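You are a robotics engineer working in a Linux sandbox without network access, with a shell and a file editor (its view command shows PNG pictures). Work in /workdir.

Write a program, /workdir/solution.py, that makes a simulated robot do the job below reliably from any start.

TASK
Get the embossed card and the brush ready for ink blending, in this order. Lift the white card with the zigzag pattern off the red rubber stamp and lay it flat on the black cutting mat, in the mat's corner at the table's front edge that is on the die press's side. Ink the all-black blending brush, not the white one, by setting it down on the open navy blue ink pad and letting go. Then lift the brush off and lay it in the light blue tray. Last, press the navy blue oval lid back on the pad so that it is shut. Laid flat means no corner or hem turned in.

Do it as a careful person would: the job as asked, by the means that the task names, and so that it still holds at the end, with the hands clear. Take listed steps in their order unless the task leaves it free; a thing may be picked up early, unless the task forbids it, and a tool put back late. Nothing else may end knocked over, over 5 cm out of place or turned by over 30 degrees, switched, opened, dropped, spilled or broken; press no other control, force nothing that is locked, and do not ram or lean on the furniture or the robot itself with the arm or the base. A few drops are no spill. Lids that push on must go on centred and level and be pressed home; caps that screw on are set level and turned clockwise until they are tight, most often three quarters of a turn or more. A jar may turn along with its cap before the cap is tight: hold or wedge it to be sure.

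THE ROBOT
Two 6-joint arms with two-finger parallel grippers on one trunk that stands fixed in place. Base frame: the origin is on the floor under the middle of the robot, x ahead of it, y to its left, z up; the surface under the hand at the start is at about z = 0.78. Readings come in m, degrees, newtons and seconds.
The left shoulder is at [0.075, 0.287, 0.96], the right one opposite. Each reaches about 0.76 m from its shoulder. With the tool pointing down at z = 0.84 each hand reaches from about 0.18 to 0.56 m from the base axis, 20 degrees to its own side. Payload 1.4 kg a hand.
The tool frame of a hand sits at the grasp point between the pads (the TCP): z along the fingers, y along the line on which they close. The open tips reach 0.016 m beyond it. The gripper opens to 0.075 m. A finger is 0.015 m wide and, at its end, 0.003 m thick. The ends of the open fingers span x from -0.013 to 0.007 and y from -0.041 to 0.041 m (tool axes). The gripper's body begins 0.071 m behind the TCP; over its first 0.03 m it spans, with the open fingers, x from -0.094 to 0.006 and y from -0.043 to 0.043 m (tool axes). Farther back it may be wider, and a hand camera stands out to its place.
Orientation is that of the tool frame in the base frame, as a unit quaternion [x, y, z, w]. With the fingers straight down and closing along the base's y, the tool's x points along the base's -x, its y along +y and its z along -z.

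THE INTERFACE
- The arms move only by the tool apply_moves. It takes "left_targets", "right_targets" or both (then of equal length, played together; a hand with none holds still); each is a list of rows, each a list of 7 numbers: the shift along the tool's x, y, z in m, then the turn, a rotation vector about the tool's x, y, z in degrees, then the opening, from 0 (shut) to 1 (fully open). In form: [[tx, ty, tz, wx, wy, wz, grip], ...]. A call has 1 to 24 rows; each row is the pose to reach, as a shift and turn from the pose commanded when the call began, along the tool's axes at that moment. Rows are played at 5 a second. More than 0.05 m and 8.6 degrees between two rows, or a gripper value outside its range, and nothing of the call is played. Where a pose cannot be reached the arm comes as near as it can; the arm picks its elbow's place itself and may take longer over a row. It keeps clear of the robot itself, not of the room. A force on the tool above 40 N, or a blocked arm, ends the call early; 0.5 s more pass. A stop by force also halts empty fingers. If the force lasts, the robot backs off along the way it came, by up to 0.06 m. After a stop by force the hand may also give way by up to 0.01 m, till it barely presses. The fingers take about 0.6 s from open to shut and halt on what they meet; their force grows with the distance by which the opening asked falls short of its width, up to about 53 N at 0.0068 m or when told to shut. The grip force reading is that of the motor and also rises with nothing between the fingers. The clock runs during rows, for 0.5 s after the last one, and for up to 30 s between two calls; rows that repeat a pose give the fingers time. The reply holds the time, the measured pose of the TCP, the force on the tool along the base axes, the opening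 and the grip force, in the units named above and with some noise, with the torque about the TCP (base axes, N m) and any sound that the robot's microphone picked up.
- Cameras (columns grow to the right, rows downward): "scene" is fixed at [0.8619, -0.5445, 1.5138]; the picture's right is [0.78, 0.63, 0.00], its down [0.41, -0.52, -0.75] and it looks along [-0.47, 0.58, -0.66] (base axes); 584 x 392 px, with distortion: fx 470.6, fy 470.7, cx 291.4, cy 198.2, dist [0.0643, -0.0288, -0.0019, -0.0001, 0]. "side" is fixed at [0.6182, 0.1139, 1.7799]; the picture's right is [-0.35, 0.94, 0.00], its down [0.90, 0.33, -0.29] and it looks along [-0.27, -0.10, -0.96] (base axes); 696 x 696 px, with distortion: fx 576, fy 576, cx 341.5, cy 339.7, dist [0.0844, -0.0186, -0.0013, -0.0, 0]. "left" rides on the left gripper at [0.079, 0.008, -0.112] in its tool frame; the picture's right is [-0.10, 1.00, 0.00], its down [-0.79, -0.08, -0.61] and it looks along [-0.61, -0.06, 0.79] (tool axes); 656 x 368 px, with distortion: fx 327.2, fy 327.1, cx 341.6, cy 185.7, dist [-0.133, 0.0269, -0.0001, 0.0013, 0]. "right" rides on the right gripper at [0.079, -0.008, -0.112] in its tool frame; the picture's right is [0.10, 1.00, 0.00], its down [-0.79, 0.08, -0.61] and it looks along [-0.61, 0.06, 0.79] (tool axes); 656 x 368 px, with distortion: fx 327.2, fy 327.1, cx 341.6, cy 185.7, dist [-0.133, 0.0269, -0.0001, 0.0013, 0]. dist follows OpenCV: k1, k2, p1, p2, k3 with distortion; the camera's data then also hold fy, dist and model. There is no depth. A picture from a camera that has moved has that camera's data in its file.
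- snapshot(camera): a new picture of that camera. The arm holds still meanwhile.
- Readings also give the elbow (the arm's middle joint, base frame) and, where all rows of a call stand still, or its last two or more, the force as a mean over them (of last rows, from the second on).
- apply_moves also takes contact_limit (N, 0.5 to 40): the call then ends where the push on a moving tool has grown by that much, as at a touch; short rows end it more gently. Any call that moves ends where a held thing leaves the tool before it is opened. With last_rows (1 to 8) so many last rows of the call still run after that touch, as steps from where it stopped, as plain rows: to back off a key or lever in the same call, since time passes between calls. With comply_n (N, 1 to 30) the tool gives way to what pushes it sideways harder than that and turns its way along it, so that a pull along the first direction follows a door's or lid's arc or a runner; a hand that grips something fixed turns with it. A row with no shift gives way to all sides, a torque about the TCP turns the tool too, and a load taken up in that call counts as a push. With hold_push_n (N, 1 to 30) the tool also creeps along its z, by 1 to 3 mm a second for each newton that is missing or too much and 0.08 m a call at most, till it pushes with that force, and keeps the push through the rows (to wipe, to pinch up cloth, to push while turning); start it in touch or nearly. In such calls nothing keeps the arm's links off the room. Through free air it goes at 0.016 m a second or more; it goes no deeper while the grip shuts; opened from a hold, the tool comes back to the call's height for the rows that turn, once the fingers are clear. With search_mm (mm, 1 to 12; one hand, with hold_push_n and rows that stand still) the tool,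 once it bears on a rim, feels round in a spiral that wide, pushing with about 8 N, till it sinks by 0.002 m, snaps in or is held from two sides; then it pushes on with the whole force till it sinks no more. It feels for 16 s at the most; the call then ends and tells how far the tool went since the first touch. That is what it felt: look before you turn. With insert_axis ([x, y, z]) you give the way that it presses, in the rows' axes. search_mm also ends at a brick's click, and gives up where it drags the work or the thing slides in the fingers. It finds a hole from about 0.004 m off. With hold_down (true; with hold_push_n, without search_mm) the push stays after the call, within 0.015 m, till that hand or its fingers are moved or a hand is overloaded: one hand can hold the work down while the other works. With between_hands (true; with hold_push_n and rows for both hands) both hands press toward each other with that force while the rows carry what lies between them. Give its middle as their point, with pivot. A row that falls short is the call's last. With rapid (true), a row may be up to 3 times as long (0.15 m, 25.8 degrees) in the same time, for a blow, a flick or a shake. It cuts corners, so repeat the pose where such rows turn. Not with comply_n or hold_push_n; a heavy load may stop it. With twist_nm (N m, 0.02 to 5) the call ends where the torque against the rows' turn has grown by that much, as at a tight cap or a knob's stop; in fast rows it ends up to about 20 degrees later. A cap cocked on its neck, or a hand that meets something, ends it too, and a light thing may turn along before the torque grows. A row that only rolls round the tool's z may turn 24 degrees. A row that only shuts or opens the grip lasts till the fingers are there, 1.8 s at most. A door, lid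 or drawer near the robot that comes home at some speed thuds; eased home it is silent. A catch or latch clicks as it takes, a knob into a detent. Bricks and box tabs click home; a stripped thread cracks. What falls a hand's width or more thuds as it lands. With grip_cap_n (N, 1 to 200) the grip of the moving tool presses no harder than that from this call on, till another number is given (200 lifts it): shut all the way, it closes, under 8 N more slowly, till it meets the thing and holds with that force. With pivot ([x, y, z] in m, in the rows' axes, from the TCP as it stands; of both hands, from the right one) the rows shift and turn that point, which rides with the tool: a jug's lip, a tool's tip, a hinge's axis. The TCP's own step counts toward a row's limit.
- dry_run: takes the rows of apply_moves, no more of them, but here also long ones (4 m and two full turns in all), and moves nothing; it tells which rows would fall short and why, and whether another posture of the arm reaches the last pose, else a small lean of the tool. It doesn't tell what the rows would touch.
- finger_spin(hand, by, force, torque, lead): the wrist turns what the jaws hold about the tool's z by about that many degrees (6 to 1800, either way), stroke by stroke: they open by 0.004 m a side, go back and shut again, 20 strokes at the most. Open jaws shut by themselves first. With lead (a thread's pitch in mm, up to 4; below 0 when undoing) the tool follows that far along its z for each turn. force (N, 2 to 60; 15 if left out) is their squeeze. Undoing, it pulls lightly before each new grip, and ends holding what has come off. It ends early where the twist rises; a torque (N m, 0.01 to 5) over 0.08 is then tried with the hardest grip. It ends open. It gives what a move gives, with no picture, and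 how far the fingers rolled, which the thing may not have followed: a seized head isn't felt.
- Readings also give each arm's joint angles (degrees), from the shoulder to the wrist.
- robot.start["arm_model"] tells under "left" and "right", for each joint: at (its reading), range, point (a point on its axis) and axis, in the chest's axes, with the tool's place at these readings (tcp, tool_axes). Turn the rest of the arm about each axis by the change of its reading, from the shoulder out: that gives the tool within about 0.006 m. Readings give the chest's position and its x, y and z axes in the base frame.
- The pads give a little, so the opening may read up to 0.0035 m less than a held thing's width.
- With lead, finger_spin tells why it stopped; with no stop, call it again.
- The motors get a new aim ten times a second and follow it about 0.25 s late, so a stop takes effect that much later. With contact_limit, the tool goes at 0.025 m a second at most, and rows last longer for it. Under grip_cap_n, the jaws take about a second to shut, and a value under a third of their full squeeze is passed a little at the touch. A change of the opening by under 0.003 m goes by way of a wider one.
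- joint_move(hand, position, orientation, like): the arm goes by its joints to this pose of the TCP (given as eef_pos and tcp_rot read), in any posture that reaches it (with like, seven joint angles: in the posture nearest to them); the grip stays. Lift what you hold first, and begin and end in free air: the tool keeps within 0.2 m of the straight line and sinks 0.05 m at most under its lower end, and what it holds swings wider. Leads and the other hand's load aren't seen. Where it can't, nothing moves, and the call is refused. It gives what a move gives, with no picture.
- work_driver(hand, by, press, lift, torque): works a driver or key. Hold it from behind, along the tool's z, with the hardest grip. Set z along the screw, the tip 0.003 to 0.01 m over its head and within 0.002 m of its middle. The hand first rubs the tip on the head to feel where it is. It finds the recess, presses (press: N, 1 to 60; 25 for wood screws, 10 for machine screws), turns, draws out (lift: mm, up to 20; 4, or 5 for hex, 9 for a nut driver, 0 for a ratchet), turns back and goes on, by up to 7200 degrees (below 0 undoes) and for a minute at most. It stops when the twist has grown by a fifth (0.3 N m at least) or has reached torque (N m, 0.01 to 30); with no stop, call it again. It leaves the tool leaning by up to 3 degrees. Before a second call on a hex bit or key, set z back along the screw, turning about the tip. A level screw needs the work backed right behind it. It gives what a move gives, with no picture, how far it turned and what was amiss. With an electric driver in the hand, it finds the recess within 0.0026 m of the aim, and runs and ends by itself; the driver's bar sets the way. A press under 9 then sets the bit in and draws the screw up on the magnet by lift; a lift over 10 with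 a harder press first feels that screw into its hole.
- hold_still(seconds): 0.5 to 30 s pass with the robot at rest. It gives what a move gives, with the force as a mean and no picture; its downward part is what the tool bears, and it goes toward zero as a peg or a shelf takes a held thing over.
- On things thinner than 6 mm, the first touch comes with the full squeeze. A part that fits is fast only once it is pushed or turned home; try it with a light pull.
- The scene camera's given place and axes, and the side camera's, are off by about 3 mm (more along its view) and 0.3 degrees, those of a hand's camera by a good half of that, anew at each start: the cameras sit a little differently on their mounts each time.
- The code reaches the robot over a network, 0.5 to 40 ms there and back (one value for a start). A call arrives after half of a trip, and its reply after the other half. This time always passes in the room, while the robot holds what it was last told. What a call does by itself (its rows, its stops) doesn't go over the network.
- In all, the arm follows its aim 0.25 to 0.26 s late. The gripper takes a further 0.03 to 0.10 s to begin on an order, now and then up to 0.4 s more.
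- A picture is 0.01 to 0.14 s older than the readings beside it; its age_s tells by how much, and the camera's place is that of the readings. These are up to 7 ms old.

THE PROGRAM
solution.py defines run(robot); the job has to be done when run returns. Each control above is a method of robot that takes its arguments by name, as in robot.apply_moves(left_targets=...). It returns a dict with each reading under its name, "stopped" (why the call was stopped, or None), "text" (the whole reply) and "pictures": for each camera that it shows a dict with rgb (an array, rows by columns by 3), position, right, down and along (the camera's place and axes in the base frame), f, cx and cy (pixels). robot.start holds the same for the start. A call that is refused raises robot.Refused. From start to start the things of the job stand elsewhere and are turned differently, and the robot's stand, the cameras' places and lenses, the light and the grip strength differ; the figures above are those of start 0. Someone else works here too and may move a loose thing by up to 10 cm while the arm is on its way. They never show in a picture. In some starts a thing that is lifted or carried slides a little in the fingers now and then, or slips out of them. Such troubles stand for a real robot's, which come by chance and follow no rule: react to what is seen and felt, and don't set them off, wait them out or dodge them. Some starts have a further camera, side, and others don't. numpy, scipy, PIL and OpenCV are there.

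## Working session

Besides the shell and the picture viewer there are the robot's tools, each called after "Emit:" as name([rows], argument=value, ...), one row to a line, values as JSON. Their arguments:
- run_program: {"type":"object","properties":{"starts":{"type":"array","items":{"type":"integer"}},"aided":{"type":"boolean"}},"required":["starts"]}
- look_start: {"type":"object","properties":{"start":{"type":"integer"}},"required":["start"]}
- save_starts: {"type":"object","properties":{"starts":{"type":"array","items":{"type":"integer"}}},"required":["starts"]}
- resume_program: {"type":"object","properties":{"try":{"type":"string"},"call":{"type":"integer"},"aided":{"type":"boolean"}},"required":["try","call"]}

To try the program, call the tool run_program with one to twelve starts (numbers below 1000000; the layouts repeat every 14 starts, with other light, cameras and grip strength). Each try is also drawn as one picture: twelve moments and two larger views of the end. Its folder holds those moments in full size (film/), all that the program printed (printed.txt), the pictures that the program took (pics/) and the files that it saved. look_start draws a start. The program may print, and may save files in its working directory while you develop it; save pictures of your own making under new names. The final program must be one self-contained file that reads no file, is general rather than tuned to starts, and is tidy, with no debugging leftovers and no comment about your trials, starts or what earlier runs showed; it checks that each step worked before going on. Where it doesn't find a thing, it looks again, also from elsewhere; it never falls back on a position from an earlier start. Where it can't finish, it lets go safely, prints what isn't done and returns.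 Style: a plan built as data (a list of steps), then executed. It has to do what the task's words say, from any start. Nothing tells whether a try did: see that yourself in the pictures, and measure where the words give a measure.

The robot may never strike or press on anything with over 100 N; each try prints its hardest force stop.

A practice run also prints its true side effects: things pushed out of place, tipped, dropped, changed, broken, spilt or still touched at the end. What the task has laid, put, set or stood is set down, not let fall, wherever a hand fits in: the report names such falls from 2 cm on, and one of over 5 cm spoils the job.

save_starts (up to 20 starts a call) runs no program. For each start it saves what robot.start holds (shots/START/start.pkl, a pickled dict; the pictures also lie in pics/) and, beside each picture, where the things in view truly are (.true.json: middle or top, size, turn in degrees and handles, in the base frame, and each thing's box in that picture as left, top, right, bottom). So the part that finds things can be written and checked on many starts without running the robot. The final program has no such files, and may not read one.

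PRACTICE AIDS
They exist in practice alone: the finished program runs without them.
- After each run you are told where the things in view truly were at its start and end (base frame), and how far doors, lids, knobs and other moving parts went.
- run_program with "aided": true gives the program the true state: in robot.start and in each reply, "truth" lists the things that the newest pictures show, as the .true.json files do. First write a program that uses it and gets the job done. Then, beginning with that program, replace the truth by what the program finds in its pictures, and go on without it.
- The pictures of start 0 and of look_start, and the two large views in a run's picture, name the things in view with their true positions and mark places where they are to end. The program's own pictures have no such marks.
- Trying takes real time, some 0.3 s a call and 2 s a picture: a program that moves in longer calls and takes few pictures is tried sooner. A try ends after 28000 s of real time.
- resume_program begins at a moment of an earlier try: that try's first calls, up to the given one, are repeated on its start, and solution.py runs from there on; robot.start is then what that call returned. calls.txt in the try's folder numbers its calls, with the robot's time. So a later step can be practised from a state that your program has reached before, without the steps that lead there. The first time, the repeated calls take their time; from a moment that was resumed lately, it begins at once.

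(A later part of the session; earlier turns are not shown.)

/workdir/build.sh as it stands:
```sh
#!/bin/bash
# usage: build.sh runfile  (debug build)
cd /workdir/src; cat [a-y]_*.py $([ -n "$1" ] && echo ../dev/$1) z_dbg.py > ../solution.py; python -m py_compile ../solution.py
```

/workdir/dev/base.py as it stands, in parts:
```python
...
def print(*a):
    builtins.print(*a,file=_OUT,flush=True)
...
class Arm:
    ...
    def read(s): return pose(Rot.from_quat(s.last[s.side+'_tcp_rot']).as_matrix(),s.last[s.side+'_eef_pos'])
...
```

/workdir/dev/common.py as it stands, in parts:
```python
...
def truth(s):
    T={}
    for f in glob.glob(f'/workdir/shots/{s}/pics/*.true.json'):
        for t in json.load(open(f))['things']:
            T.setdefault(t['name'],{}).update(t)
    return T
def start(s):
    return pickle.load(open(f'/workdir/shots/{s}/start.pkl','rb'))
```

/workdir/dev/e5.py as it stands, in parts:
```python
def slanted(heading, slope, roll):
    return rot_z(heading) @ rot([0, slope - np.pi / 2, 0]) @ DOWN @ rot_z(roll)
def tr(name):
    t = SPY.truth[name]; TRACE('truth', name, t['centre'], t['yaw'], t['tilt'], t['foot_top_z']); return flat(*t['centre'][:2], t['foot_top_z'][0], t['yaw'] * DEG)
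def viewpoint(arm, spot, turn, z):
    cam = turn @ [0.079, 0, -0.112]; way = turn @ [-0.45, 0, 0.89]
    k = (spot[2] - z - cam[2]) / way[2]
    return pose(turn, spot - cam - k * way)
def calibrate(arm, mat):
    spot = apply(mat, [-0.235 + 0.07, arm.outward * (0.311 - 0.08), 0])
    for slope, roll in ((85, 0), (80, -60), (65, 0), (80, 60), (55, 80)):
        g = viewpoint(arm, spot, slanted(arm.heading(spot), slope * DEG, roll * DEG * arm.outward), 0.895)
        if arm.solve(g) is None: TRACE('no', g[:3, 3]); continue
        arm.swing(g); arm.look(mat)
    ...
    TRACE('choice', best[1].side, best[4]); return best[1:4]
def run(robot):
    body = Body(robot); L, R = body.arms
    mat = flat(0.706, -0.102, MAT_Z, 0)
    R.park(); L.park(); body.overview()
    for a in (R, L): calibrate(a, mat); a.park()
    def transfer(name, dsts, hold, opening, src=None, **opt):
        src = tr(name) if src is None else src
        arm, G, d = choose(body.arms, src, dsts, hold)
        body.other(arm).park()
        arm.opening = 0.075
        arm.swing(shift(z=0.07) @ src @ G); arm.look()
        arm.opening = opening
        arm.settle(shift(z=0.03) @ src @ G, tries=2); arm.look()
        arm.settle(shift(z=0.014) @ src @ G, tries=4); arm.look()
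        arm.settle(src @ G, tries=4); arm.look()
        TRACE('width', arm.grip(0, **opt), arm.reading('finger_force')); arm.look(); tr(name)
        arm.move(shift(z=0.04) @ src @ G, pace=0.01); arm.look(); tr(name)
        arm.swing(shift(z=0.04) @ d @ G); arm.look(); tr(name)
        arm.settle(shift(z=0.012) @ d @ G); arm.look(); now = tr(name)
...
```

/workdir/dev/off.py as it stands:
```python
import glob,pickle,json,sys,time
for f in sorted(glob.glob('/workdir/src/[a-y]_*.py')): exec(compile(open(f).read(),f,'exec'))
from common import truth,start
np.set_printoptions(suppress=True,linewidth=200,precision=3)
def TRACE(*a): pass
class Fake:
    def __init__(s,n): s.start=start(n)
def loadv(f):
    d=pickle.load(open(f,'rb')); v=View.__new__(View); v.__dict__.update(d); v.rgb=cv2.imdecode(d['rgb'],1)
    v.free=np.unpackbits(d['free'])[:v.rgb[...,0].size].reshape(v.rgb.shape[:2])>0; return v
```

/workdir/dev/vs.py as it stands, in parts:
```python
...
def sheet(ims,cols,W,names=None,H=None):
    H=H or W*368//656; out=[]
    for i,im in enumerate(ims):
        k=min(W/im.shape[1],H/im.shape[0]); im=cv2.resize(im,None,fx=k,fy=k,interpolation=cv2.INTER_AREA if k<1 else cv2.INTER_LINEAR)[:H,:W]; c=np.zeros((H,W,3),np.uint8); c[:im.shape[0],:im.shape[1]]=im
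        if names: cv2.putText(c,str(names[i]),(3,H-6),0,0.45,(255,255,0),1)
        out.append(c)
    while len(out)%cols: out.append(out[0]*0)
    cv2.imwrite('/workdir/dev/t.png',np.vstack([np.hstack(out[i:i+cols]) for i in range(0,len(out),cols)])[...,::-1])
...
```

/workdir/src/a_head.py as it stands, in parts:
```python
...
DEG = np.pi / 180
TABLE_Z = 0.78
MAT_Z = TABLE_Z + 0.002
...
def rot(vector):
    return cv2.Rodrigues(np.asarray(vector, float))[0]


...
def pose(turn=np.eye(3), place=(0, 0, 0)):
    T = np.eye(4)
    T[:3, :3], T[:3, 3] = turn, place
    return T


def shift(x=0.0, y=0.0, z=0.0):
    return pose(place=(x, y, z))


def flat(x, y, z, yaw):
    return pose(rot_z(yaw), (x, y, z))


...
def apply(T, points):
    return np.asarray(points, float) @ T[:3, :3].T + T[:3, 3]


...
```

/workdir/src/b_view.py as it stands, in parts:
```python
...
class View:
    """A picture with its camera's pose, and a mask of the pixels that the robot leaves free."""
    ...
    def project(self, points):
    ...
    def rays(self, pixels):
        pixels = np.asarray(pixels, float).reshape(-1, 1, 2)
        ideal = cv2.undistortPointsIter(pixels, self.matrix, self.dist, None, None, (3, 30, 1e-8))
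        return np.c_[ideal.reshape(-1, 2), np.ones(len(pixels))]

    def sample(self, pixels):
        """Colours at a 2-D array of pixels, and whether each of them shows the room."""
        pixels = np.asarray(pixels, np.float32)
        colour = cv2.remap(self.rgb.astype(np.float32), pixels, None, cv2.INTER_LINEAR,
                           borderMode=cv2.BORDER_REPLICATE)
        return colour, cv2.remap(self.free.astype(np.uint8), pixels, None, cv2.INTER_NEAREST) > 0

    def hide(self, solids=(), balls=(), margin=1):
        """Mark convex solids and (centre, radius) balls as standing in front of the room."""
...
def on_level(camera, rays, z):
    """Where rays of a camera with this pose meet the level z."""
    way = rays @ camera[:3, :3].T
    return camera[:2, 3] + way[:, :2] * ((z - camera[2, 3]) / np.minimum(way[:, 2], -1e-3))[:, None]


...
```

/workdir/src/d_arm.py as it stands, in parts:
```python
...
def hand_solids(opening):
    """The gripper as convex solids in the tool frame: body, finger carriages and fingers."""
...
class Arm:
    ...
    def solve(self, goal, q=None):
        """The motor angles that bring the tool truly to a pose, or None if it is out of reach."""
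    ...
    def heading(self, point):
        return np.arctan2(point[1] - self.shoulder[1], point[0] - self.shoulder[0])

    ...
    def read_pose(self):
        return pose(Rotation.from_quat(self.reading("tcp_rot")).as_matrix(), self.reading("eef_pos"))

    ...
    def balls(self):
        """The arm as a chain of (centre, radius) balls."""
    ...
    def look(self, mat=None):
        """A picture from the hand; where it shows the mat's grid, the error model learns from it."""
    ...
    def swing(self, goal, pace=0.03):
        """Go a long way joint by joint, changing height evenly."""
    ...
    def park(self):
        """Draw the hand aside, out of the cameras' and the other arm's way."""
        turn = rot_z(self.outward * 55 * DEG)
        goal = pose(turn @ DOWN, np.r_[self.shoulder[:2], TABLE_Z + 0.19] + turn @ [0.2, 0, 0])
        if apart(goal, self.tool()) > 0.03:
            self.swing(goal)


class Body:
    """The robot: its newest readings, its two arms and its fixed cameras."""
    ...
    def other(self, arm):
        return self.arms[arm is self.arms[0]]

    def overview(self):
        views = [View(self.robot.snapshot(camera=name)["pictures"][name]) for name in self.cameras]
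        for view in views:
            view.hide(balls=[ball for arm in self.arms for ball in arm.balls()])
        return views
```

View /workdir/dev/t.png

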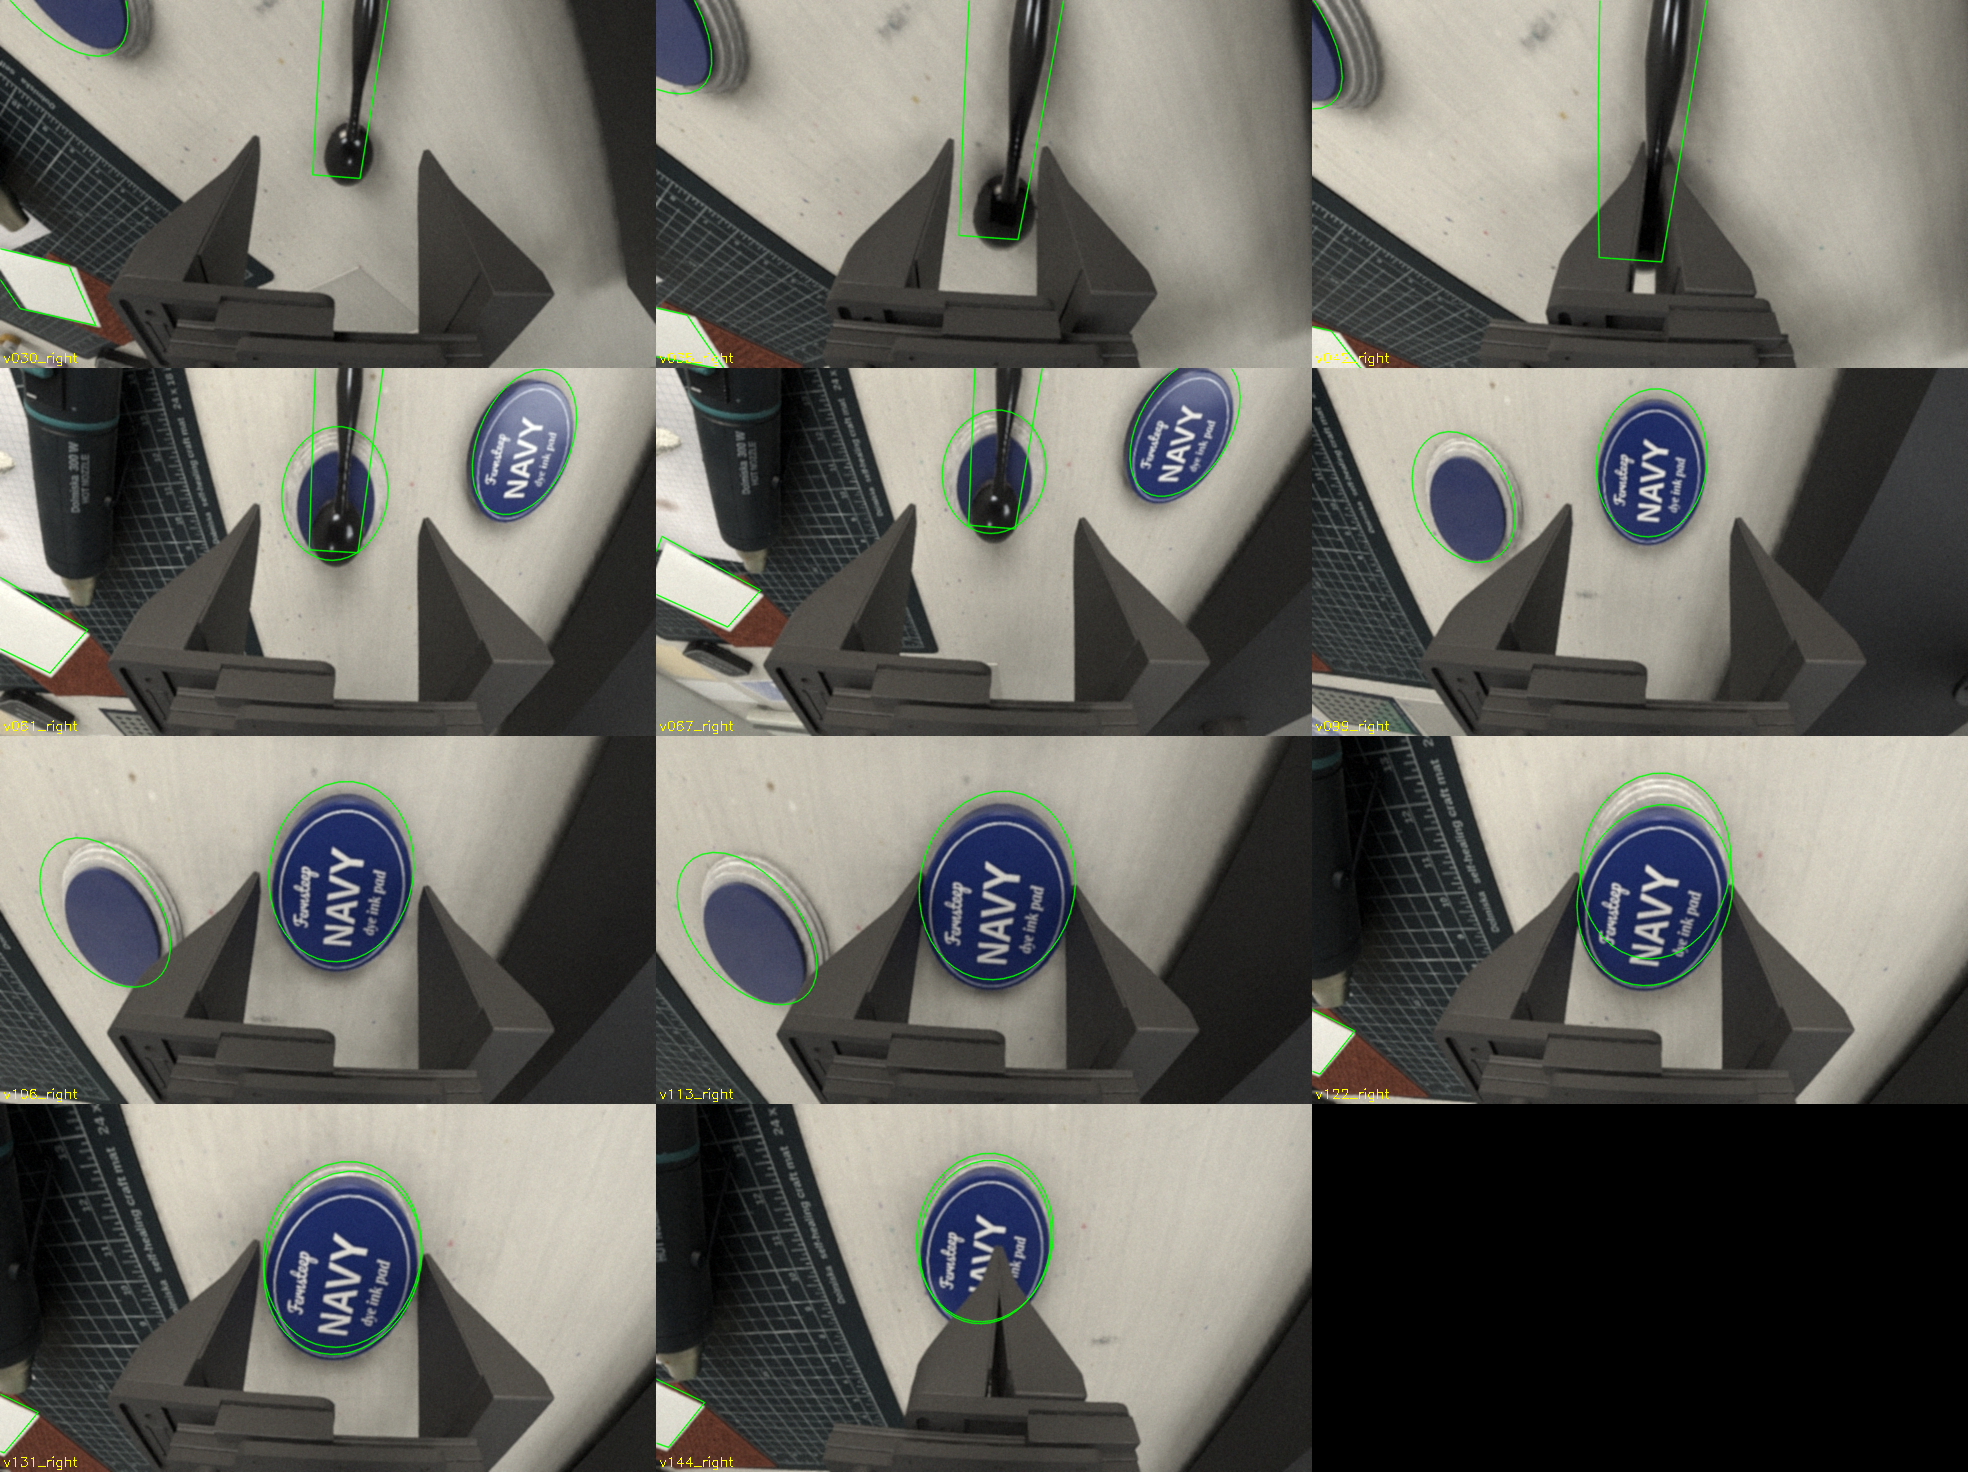

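```bash
cd /workdir/dev; cat > t7.py <<'EOF'
from vs import *
def ortho(v,T,z,half,res):
    xs=np.arange(-half[0],half[0],res); ys=np.arange(-half[1],half[1],res)
    P=np.stack([*np.meshgrid(xs,ys),np.zeros((len(ys),len(xs)))],-1); T=T.copy(); T[2,3]=z
    c,ok=v.sample(v.project(apply(T,P))); c=c.astype(np.uint8).copy()
    for k in range(0,len(xs),int(round(0.01/res))):
        for l in range(0,len(ys),int(round(0.01/res))): cv2.circle(c,(k,l),1,(255,0,0),-1)
    return c
ims=[]
for f,n,z in [('099','ink pad lid',0.792),('106','ink pad lid',0.792),('099','ink pad',0.794),('106','ink pad',0.794),('035','blending brush',0.8),('025','blending brush',0.795),('097','blending brush',0.8),('097','powder tray',0.802),('144','ink pad',0.786)]:
    v=loadv(glob.glob(f'../runs/011*/v{f}*')[0]); t=v.truth[n]
    ims.append(ortho(v,flat(*t['centre'],t['yaw']*DEG),z,(0.1,0.06) if 'tray' not in n else (0.14,0.08),1/3000 if 'tray' not in n else 0.0005))
sheet(ims,3,600,H=360)
EOF
python t7.py; python - <<'EOF'
import cv2,glob
print(sorted(glob.glob('/workdir/runs/011*/film/*')))
EOF
```

```text
['/workdir/runs/011_start3/film/00_0s.png', '/workdir/runs/011_start3/film/01_14s.png', '/workdir/runs/011_start3/film/02_28s.png', '/workdir/runs/011_start3/film/03_45s.png', '/workdir/runs/011_start3/film/04_65s.png', '/workdir/runs/011_start3/film/05_77s.png', '/workdir/runs/011_start3/film/06_95s.png', '/workdir/runs/011_start3/film/07_102s.png', '/workdir/runs/011_start3/film/08_121s.png', '/workdir/runs/011_start3/film/09_143s.png', '/workdir/runs/011_start3/film/10_160s.png', '/workdir/runs/011_start3/film/11_183s.png']
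```

View /workdir/dev/t.png

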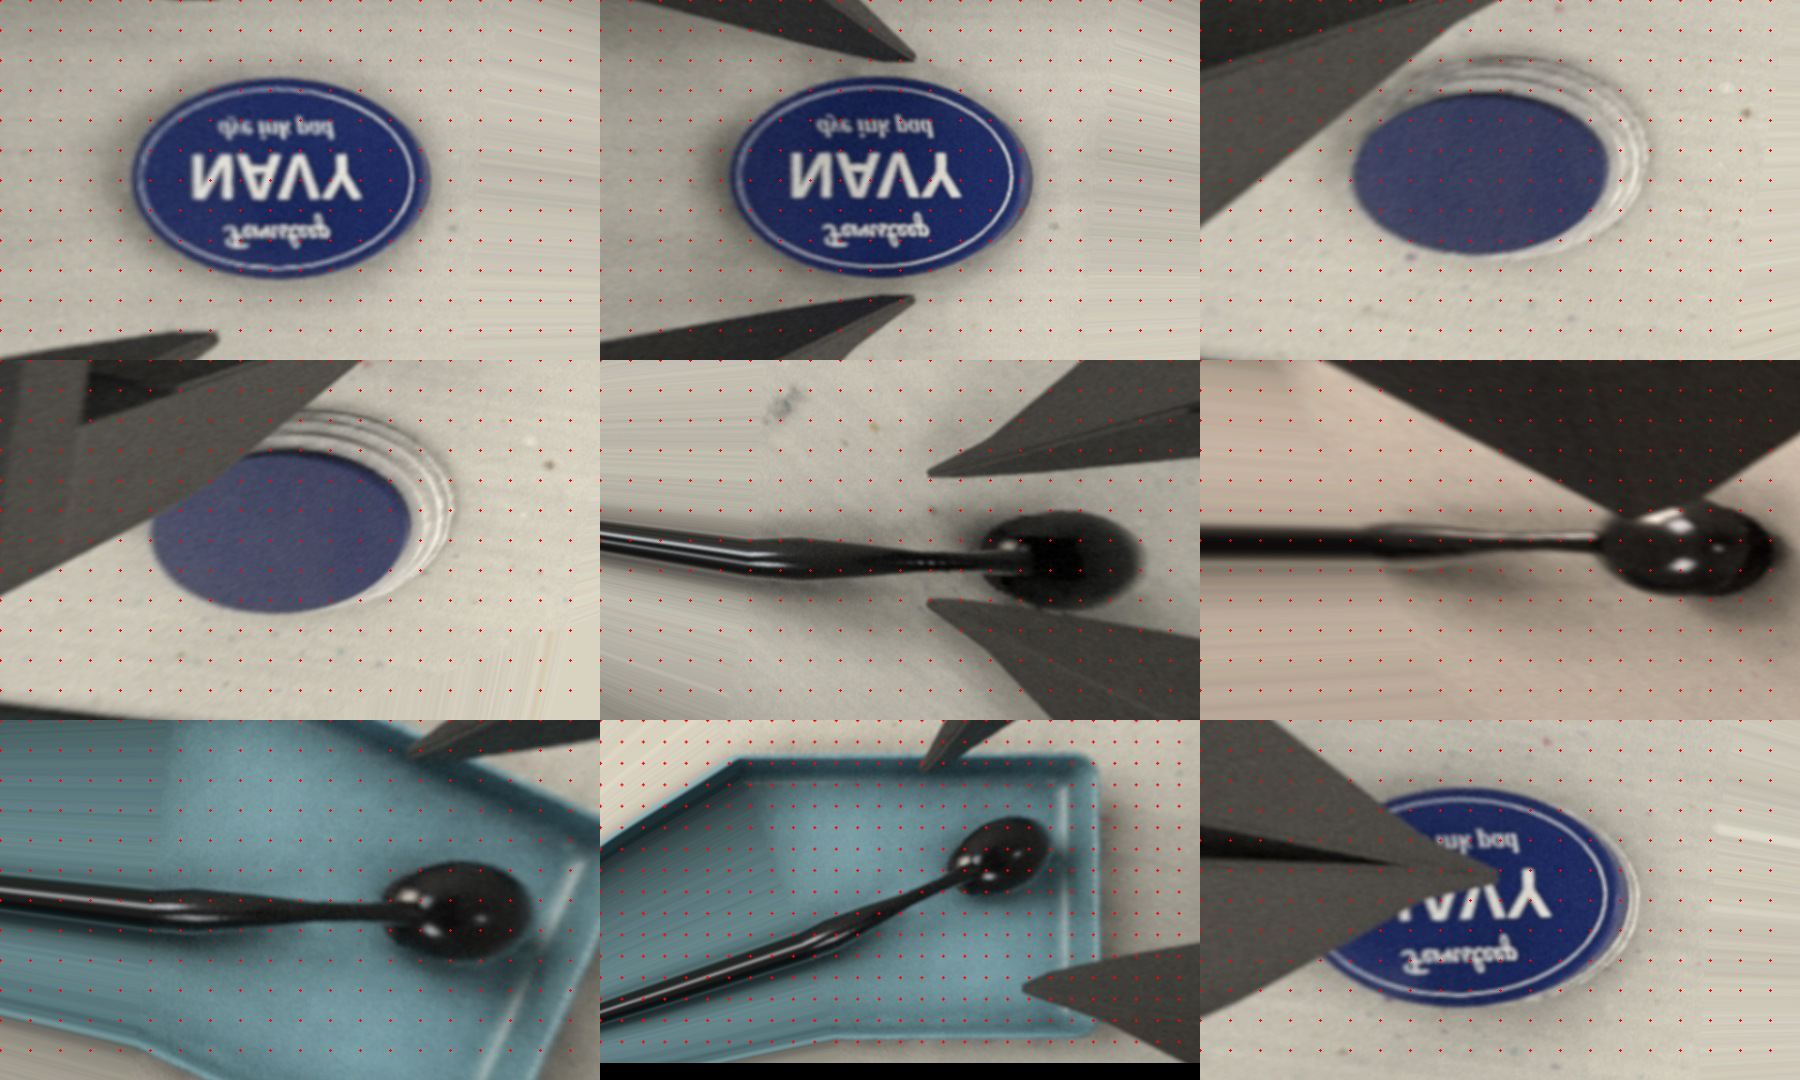

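```bash
cd /workdir/dev; cat > data.py <<'EOF'
from vs import *
def clean(things):
    T={}
    for t in things:
        if t['name']=='ink pad lid' and abs(t['size'][0]-0.098)>0.003: continue
        if t['name'] in ('blending brush','ink pad','ink pad lid') and np.hypot(*t['centre'][:2])>0.66: continue
        if t['name']=='powder tray' and 'top' in t: continue
        T[t['name']]=t
    return T
def frame(s): return {2:flat(0,0.1,0,0),12:flat(0,0.05,0,0),8:flat(0.05,0.25,0,0),10:flat(0.0704,0,0,np.pi/4)}.get(s%14,np.eye(4))
def shot(s):
    b=Body(Fake(s)); T=clean([t for f in glob.glob(f'/workdir/shots/{s}/pics/*.true.json') for t in json.load(open(f))['things']]); out={}
    for n,p in b.robot.start['pictures'].items():
        v=View(p); v.truth=T
        if n in ('left','right'):
            a=b.arms[n=='right']; v.hide([apply(a.read_pose(),x) for x in hand_solids(0.075)],b.other(a).balls(),margin=5)
        else: v.hide(balls=[x for a in b.arms for x in a.balls()])
        out[n]=v
    return out
EOF
cat > t8.py <<'EOF'
from data import *
def white(v):
    H,W=v.free.shape; px=np.stack(np.meshgrid(np.arange(0,W,6),np.arange(0,H,6)),-1).reshape(-1,2)
    sp=on_level(v.pose,v.rays(px),TABLE_Z); ok=v.free[px[:,1],px[:,0]]&(sp[:,0]>0.16)&(np.hypot(*sp.T)<0.95)
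    c=v.rgb[px[ok,1],px[ok,0]].astype(float); l=c.mean(1)
    return np.median(c[l>0.8*np.percentile(l,95)],0)
S={}
for s in range(20):
    for n,v in shot(s).items():
        w=white(v); F=frame(s); T=v.truth
        def P(name,p): t=T[name]; return apply(flat(*t['centre'][:2],0.78,t['yaw']*DEG),p)
        pts={'stamp':apply(F,[0.68,0.165,0.788]),'card':apply(F,[0.742,0.069,0.789]),'mat':apply(F,[0.55,0.1,0.782]),'paper':apply(F,[0.76,-0.2,0.783]),'tile':apply(F,[0.508,-0.505,0.785]),'table':apply(F,[0.43,-0.17,0.78]),'press':apply(F,[0.76,0.53,0.82])}
        for k,nm,p in (('felt','ink pad',[0,0,0.014]),('lid','ink pad lid',[0.036,0,0.012]),('tray','powder tray',[0,0,0.003]),('brush','blending brush',[0.053,0,0.015])):
            if nm in T: pts[k]=P(nm,p)
        if n in ('left','right'): pts={k:p for k,p in pts.items() if k in('tray','mat','card','table','felt')}
        for k,p in pts.items():
            c,ok=v.sample(v.project(p+np.stack(np.meshgrid(*[np.linspace(-.005,.005,5)]*2,[0]),-1)[:,:,0]))
            if ok.all(): S.setdefault((k,n if n[0]=='s' else 'hand'),[]).append(np.median(c.reshape(-1,3),0)/w)
for k in sorted(S):
    c=np.array(S[k]); R,G,B=c.T; f=lambda x:np.percentile(x,[0,15,50,85,100]).round(2)
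    hsv=cv2.cvtColor(c[None].astype(np.float32),cv2.COLOR_RGB2HSV)[0]
    print(k,len(c),'V',f(hsv[:,2]),'S',f(hsv[:,1]),'H',f(hsv[:,0]).round())
EOF
python t8.py
```

```text
('brush', 'scene') 20 V [0.1  0.13 0.16 0.2  0.36] S [0.01 0.02 0.04 0.1  0.17] H [ 20.  74. 211. 245. 348.]
('brush', 'side') 13 V [0.09 0.12 0.14 0.15 0.15] S [0.01 0.02 0.05 0.06 0.08] H [ 18.  79. 210. 244. 355.]
('card', 'hand') 1 V [1.02 1.02 1.02 1.02 1.02] S [0.02 0.02 0.02 0.02 0.02] H [221. 221. 221. 221. 221.]
('card', 'scene') 20 V [0.8  0.89 1.   1.09 1.17] S [0.01 0.01 0.02 0.03 0.06] H [ 22. 100. 198. 215. 269.]
('card', 'side') 20 V [0.78 0.88 1.   1.04 1.1 ] S [0.   0.01 0.01 0.03 0.1 ] H [ 86. 150. 201. 215. 353.]
('felt', 'hand') 27 V [0.35 0.43 0.48 0.53 0.6 ] S [0.13 0.42 0.44 0.51 0.53] H [223. 230. 231. 232. 237.]
('felt', 'scene') 20 V [0.38 0.41 0.45 0.52 0.54] S [0.33 0.38 0.44 0.47 0.5 ] H [230. 230. 231. 232. 235.]
('felt', 'side') 14 V [0.33 0.39 0.43 0.46 0.52] S [0.46 0.48 0.5  0.51 0.52] H [229. 229. 231. 231. 232.]
('lid', 'scene') 20 V [0.38 0.42 0.5  0.94 1.07] S [0.13 0.18 0.53 0.6  0.66] H [226. 229. 230. 232. 233.]
('lid', 'side') 6 V [0.37 0.4  0.48 0.51 0.55] S [0.57 0.6  0.62 0.64 0.64] H [229. 230. 230. 230. 230.]
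('mat', 'hand') 21 V [0.18 0.23 0.25 0.27 0.33] S [0.12 0.16 0.17 0.22 0.27] H [192. 196. 200. 205. 207.]
('mat', 'scene') 20 V [0.2  0.21 0.25 0.29 0.42] S [0.08 0.1  0.17 0.21 0.25] H [191. 199. 203. 207. 215.]
('mat', 'side') 19 V [0.18 0.21 0.23 0.27 0.34] S [0.05 0.13 0.16 0.19 0.2 ] H [196. 199. 201. 208. 296.]
('paper', 'scene') 14 V [0.68 0.83 0.93 0.99 1.02] S [0.02 0.03 0.05 0.07 0.1 ] H [206. 220. 224. 232. 266.]
('paper', 'side') 20 V [0.77 0.84 0.95 1.   1.07] S [0.02 0.04 0.06 0.07 0.11] H [202. 220. 225. 229. 337.]
('press', 'scene') 8 V [0.44 0.45 0.52 0.56 0.68] S [0.26 0.29 0.3  0.31 0.32] H [158. 162. 163. 168. 172.]
('press', 'side') 9 V [0.27 0.36 0.48 0.56 0.62] S [0.06 0.06 0.18 0.27 0.28] H [162. 163. 168. 213. 221.]
('stamp', 'scene') 20 V [0.3  0.33 0.38 0.45 0.49] S [0.4  0.44 0.49 0.51 0.51] H [ 9. 11. 12. 13. 14.]
('stamp', 'side') 20 V [0.3  0.34 0.4  0.42 0.47] S [0.44 0.47 0.48 0.51 0.57] H [ 9. 11. 12. 13. 13.]
('table', 'hand') 36 V [0.71 0.91 0.99 1.08 1.12] S [0.   0.01 0.02 0.04 0.06] H [ 20.  32.  50. 212. 341.]
('table', 'scene') 20 V [0.78 0.84 0.92 1.08 1.1 ] S [0.   0.01 0.02 0.04 0.05] H [ 14.  39.  49. 149. 327.]
('table', 'side') 14 V [0.79 0.86 0.95 1.04 1.08] S [0.01 0.01 0.02 0.03 0.06] H [ 23.  27.  41.  72. 166.]
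('tile', 'scene') 14 V [0.77 0.81 0.9  0.95 0.98] S [0.2  0.24 0.32 0.37 0.41] H [15. 17. 20. 21. 22.]
('tile', 'side') 20 V [0.8  0.84 0.89 0.94 1.01] S [0.24 0.27 0.29 0.36 0.42] H [14. 18. 19. 21. 22.]
('tray', 'hand') 23 V [0.4  0.79 0.95 1.12 1.27] S [0.12 0.18 0.25 0.3  0.34] H [193. 199. 200. 204. 206.]
('tray', 'scene') 20 V [0.72 0.82 0.87 0.96 1.01] S [0.26 0.28 0.32 0.33 0.35] H [195. 197. 199. 200. 202.]
('tray', 'side') 12 V [0.77 0.83 0.88 0.95 0.96] S [0.26 0.28 0.31 0.32 0.34] H [197. 197. 199. 201. 202.]
```

```bash
cd /workdir; python - <<'EOF'
s=open('dev/e5.py').read()
s=s[:s.index('def run(')]+'''def run(robot):
    body = Body(robot); L, R = body.arms
    mat = flat(0.706, -0.102, MAT_Z, 0)
    R.park(); L.park(); body.overview()
    calibrate(L, mat)
    for name in ('blending brush', 'ink pad', 'powder tray'):
        b = tr(name); spot = b[:3, 3]
        for slope, roll, z in ((90, 0, 0.9), (90, 90, 0.88), (55, 0, 0.85), (45, 0, 0.86), (30, 90, 0.86), (22, -90, 0.85)):
            g = viewpoint(L, spot, slanted(L.heading(spot), slope * DEG, roll * DEG), z)
            if L.solve(g) is not None: L.swing(g); L.look()
'''
open('dev/e6.py','w').write(s)
EOF
./build.sh e6.py
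```

```text
(no output)
```

Emit:
run_program(starts=[3], aided=true)

```text
start 3: the program ran to its end; ended at 63 s after 37 calls; force stops 0; side effects: none; picture: runs/012_start3/film.png
truly, at the start (base frame, m): zigzag card middle [0.742, 0.069, 0.789], its own corners [[0.654, 0.069, 0.789], [0.72, -0.016, 0.788], [0.831, 0.07, 0.789], [0.764, 0.155, 0.789]], 100% lying open; near left corner of the cutting mat top [0.555, 0.105, 0.782], turned -90.0 degrees; blending brush middle [0.289, 0.082, 0.792], turned 49.0 degrees; ink pad middle [0.385, -0.067, 0.787], turned -98.0 degrees; powder tray top [0.29, -0.309, 0.783], turned 79.0 degrees; ink pad lid middle [0.26, -0.1, 0.786], turned -90.0 degrees; powder tray middle [0.29, -0.309, 0.791], turned 79.0 degrees; heat tool switch middle [0.517, -0.178, 0.838], slid to 0.0 (shut 0.0, open 0.01); heat tool middle [0.546, -0.122, 0.808], turned 62.0 degrees; heat tool stand middle [0.543, -0.129, 0.793], turned to -0.0 degrees (shut 0.0, open 80.0); clear press plate middle [0.485, 0.318, 0.781], turned -88.0 degrees; opal powder jar middle [0.675, -0.218, 0.799], turned -152.0 degrees; heatproof tile middle [0.508, -0.505, 0.783], turned -90.0 degrees
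truly, at the end (base frame, m): zigzag card middle [0.742, 0.069, 0.789], its own corners [[0.654, 0.069, 0.789], [0.72, -0.016, 0.788], [0.831, 0.07, 0.789], [0.764, 0.155, 0.789]], 100% lying open; near left corner of the cutting mat top [0.555, 0.105, 0.782], turned -90.0 degrees; blending brush middle [0.289, 0.082, 0.792], turned 49.0 degrees; ink pad middle [0.385, -0.067, 0.787], turned -98.0 degrees; powder tray top [0.29, -0.309, 0.783], turned 79.0 degrees; ink pad lid middle [0.26, -0.1, 0.786], turned -90.0 degrees; powder tray middle [0.29, -0.309, 0.791], turned 79.0 degrees; heat tool switch middle [0.517, -0.178, 0.838], slid to 0.0 (shut 0.0, open 0.01); heat tool stand middle [0.543, -0.129, 0.793], turned to -0.0 degrees (shut 0.0, open 80.0); heat tool middle [0.546, -0.122, 0.808], turned 62.0 degrees; heatproof tile middle [0.508, -0.505, 0.783], turned -90.0 degrees; heat tool cord middle [0.495, -0.691, 0.785]
truly, parts that move: heat tool switch slides from 0 (shut) to 10 (open) mm: 0 at the start, 0 to 0 on the way, 0 at the end; heat tool stand turns from 0 (shut) to 80 (open) degrees: -0 at the start, -0 to -0 on the way, -0 at the end; die press crank turns from 0 (shut) to 1432 (open) degrees: 0 at the start, 0 to 0 on the way, 0 at the end
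```

```bash
cd /workdir/dev; python vs.py 012 3 656 01[6-9] 02 03 04
```

```text
(no output)
```

View /workdir/dev/t.png

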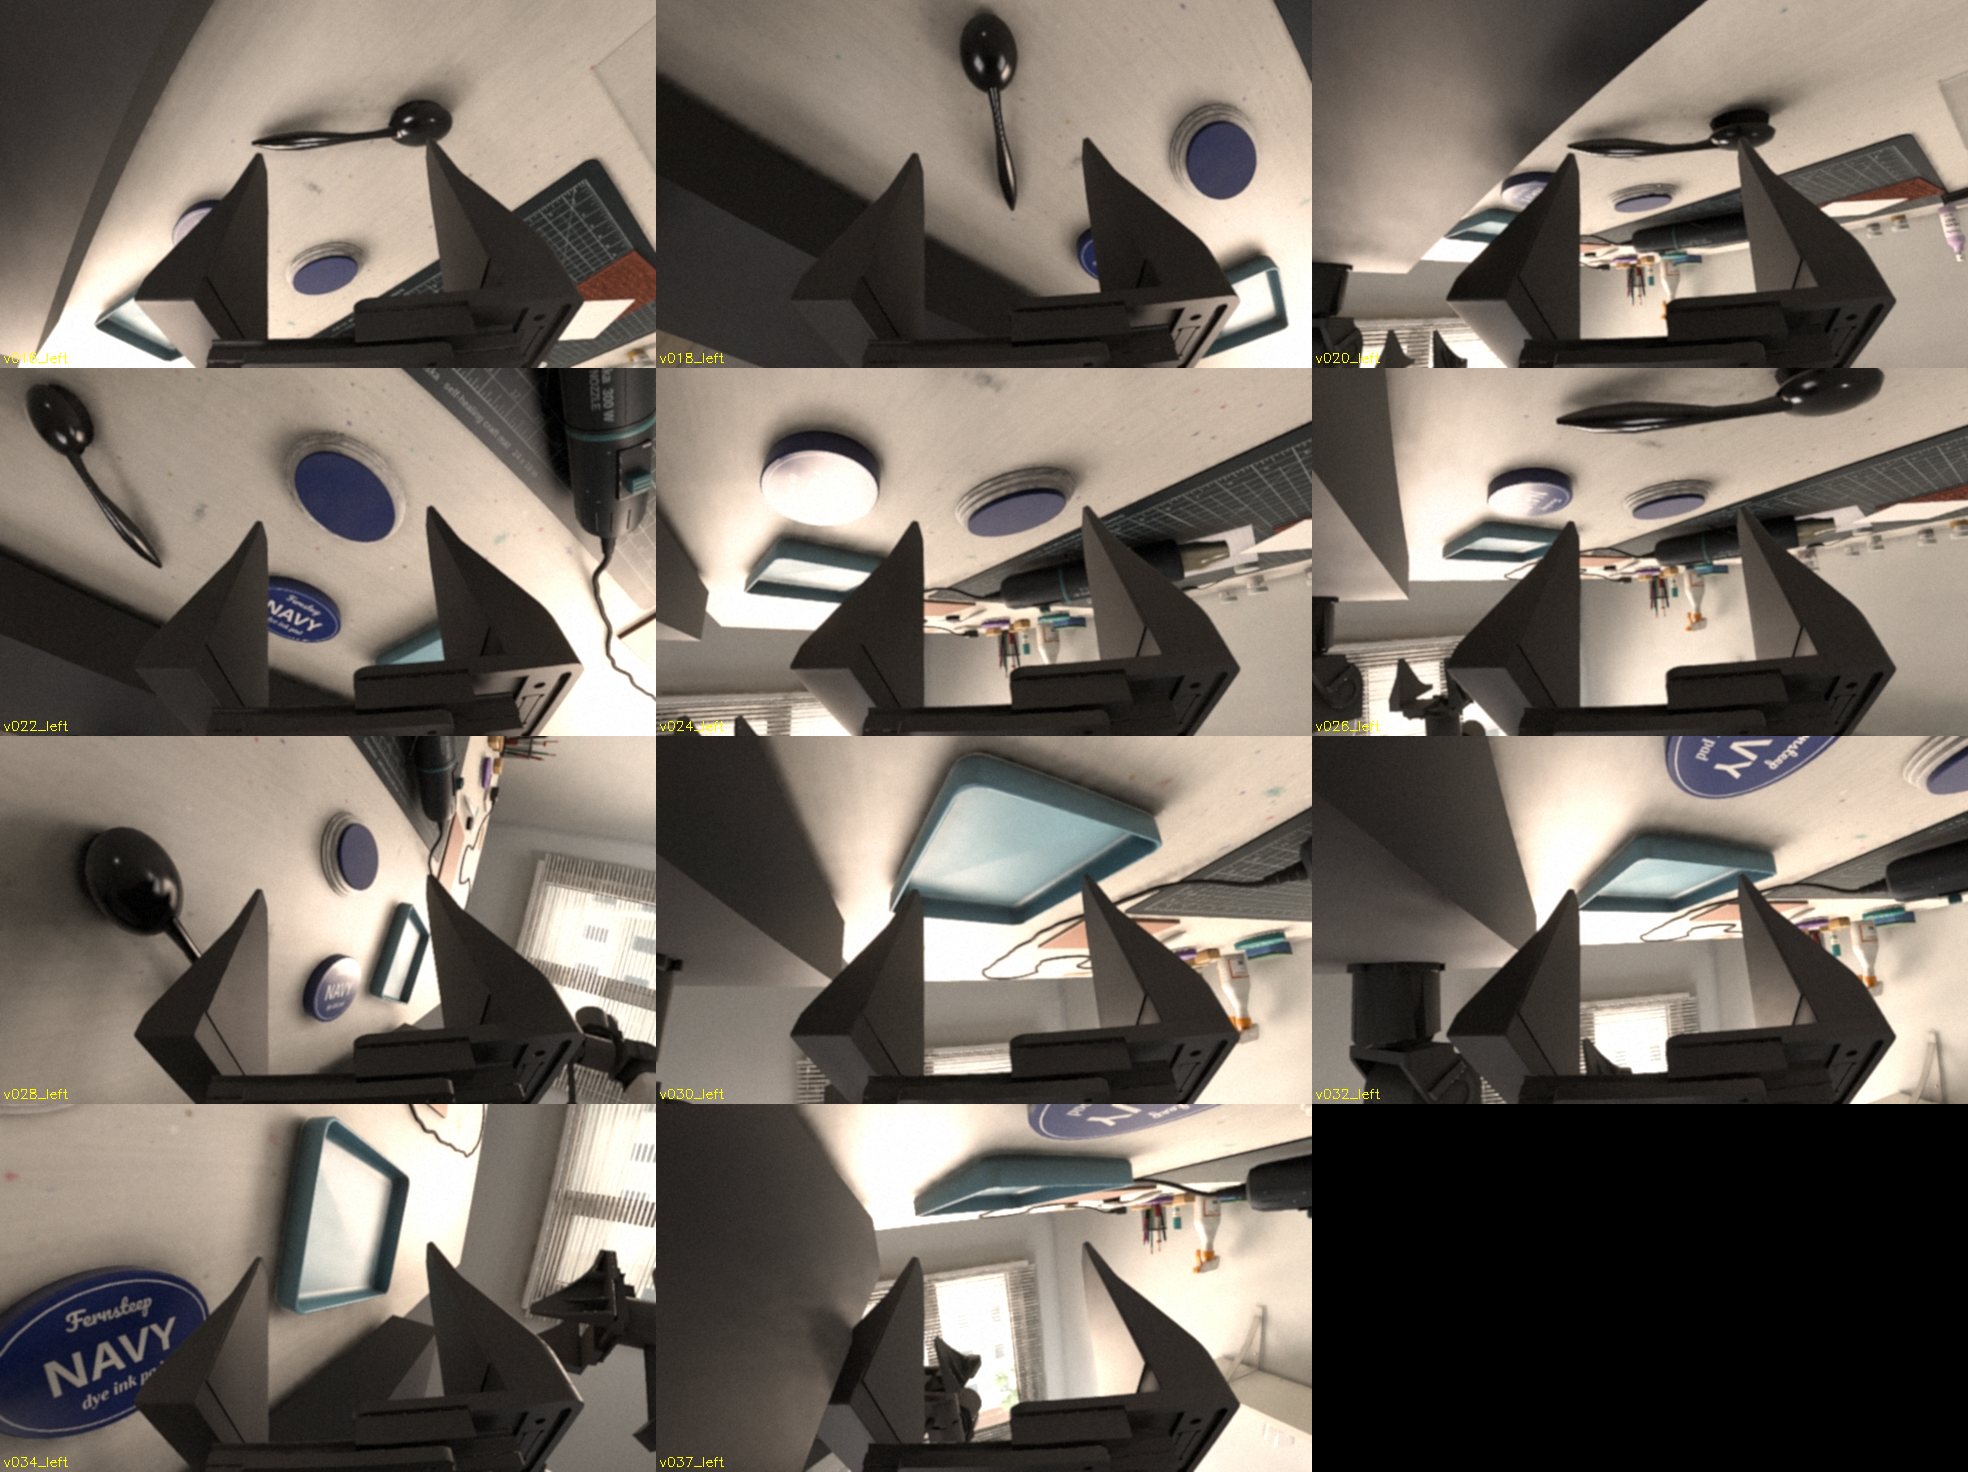

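```bash
cd /workdir/dev; cat > t7.py <<'EOF'
from vs import *
def ortho(v,T,half,res):
    xs=np.arange(-half[0],half[0],res); ys=np.arange(-half[1],half[1],res)
    P=np.stack([*np.meshgrid(xs,ys),np.zeros((len(ys),len(xs)))],-1)
    c,ok=v.sample(v.project(apply(T,P))); c=(255*(c/255)**0.6).astype(np.uint8).copy()
    for k in range(0,len(xs),int(round(0.01/res))):
        for l in range(0,len(ys),int(round(0.01/res))): cv2.circle(c,(k,l),1,(255,0,0) if abs(ys[l])>1e-4 and abs(xs[k])>1e-4 else (0,255,0),-1)
    return c
ims=[]
for f,side in [('020',1),('026',1),('018',0),('022',0)]:
    v=loadv(glob.glob(f'../runs/012*/v{f}*')[0]); t=v.truth['blending brush']
    T=flat(*t['centre'][:2],0.78,t['yaw']*DEG)
    ims.append(ortho(v,T@pose(rot([-np.pi/2,0,0])) if side else T@shift(z=0.015),(0.09,0.04),1/5000))
sheet(ims,2,900,H=400)
EOF
python t7.py
```

```text
(no output)
```

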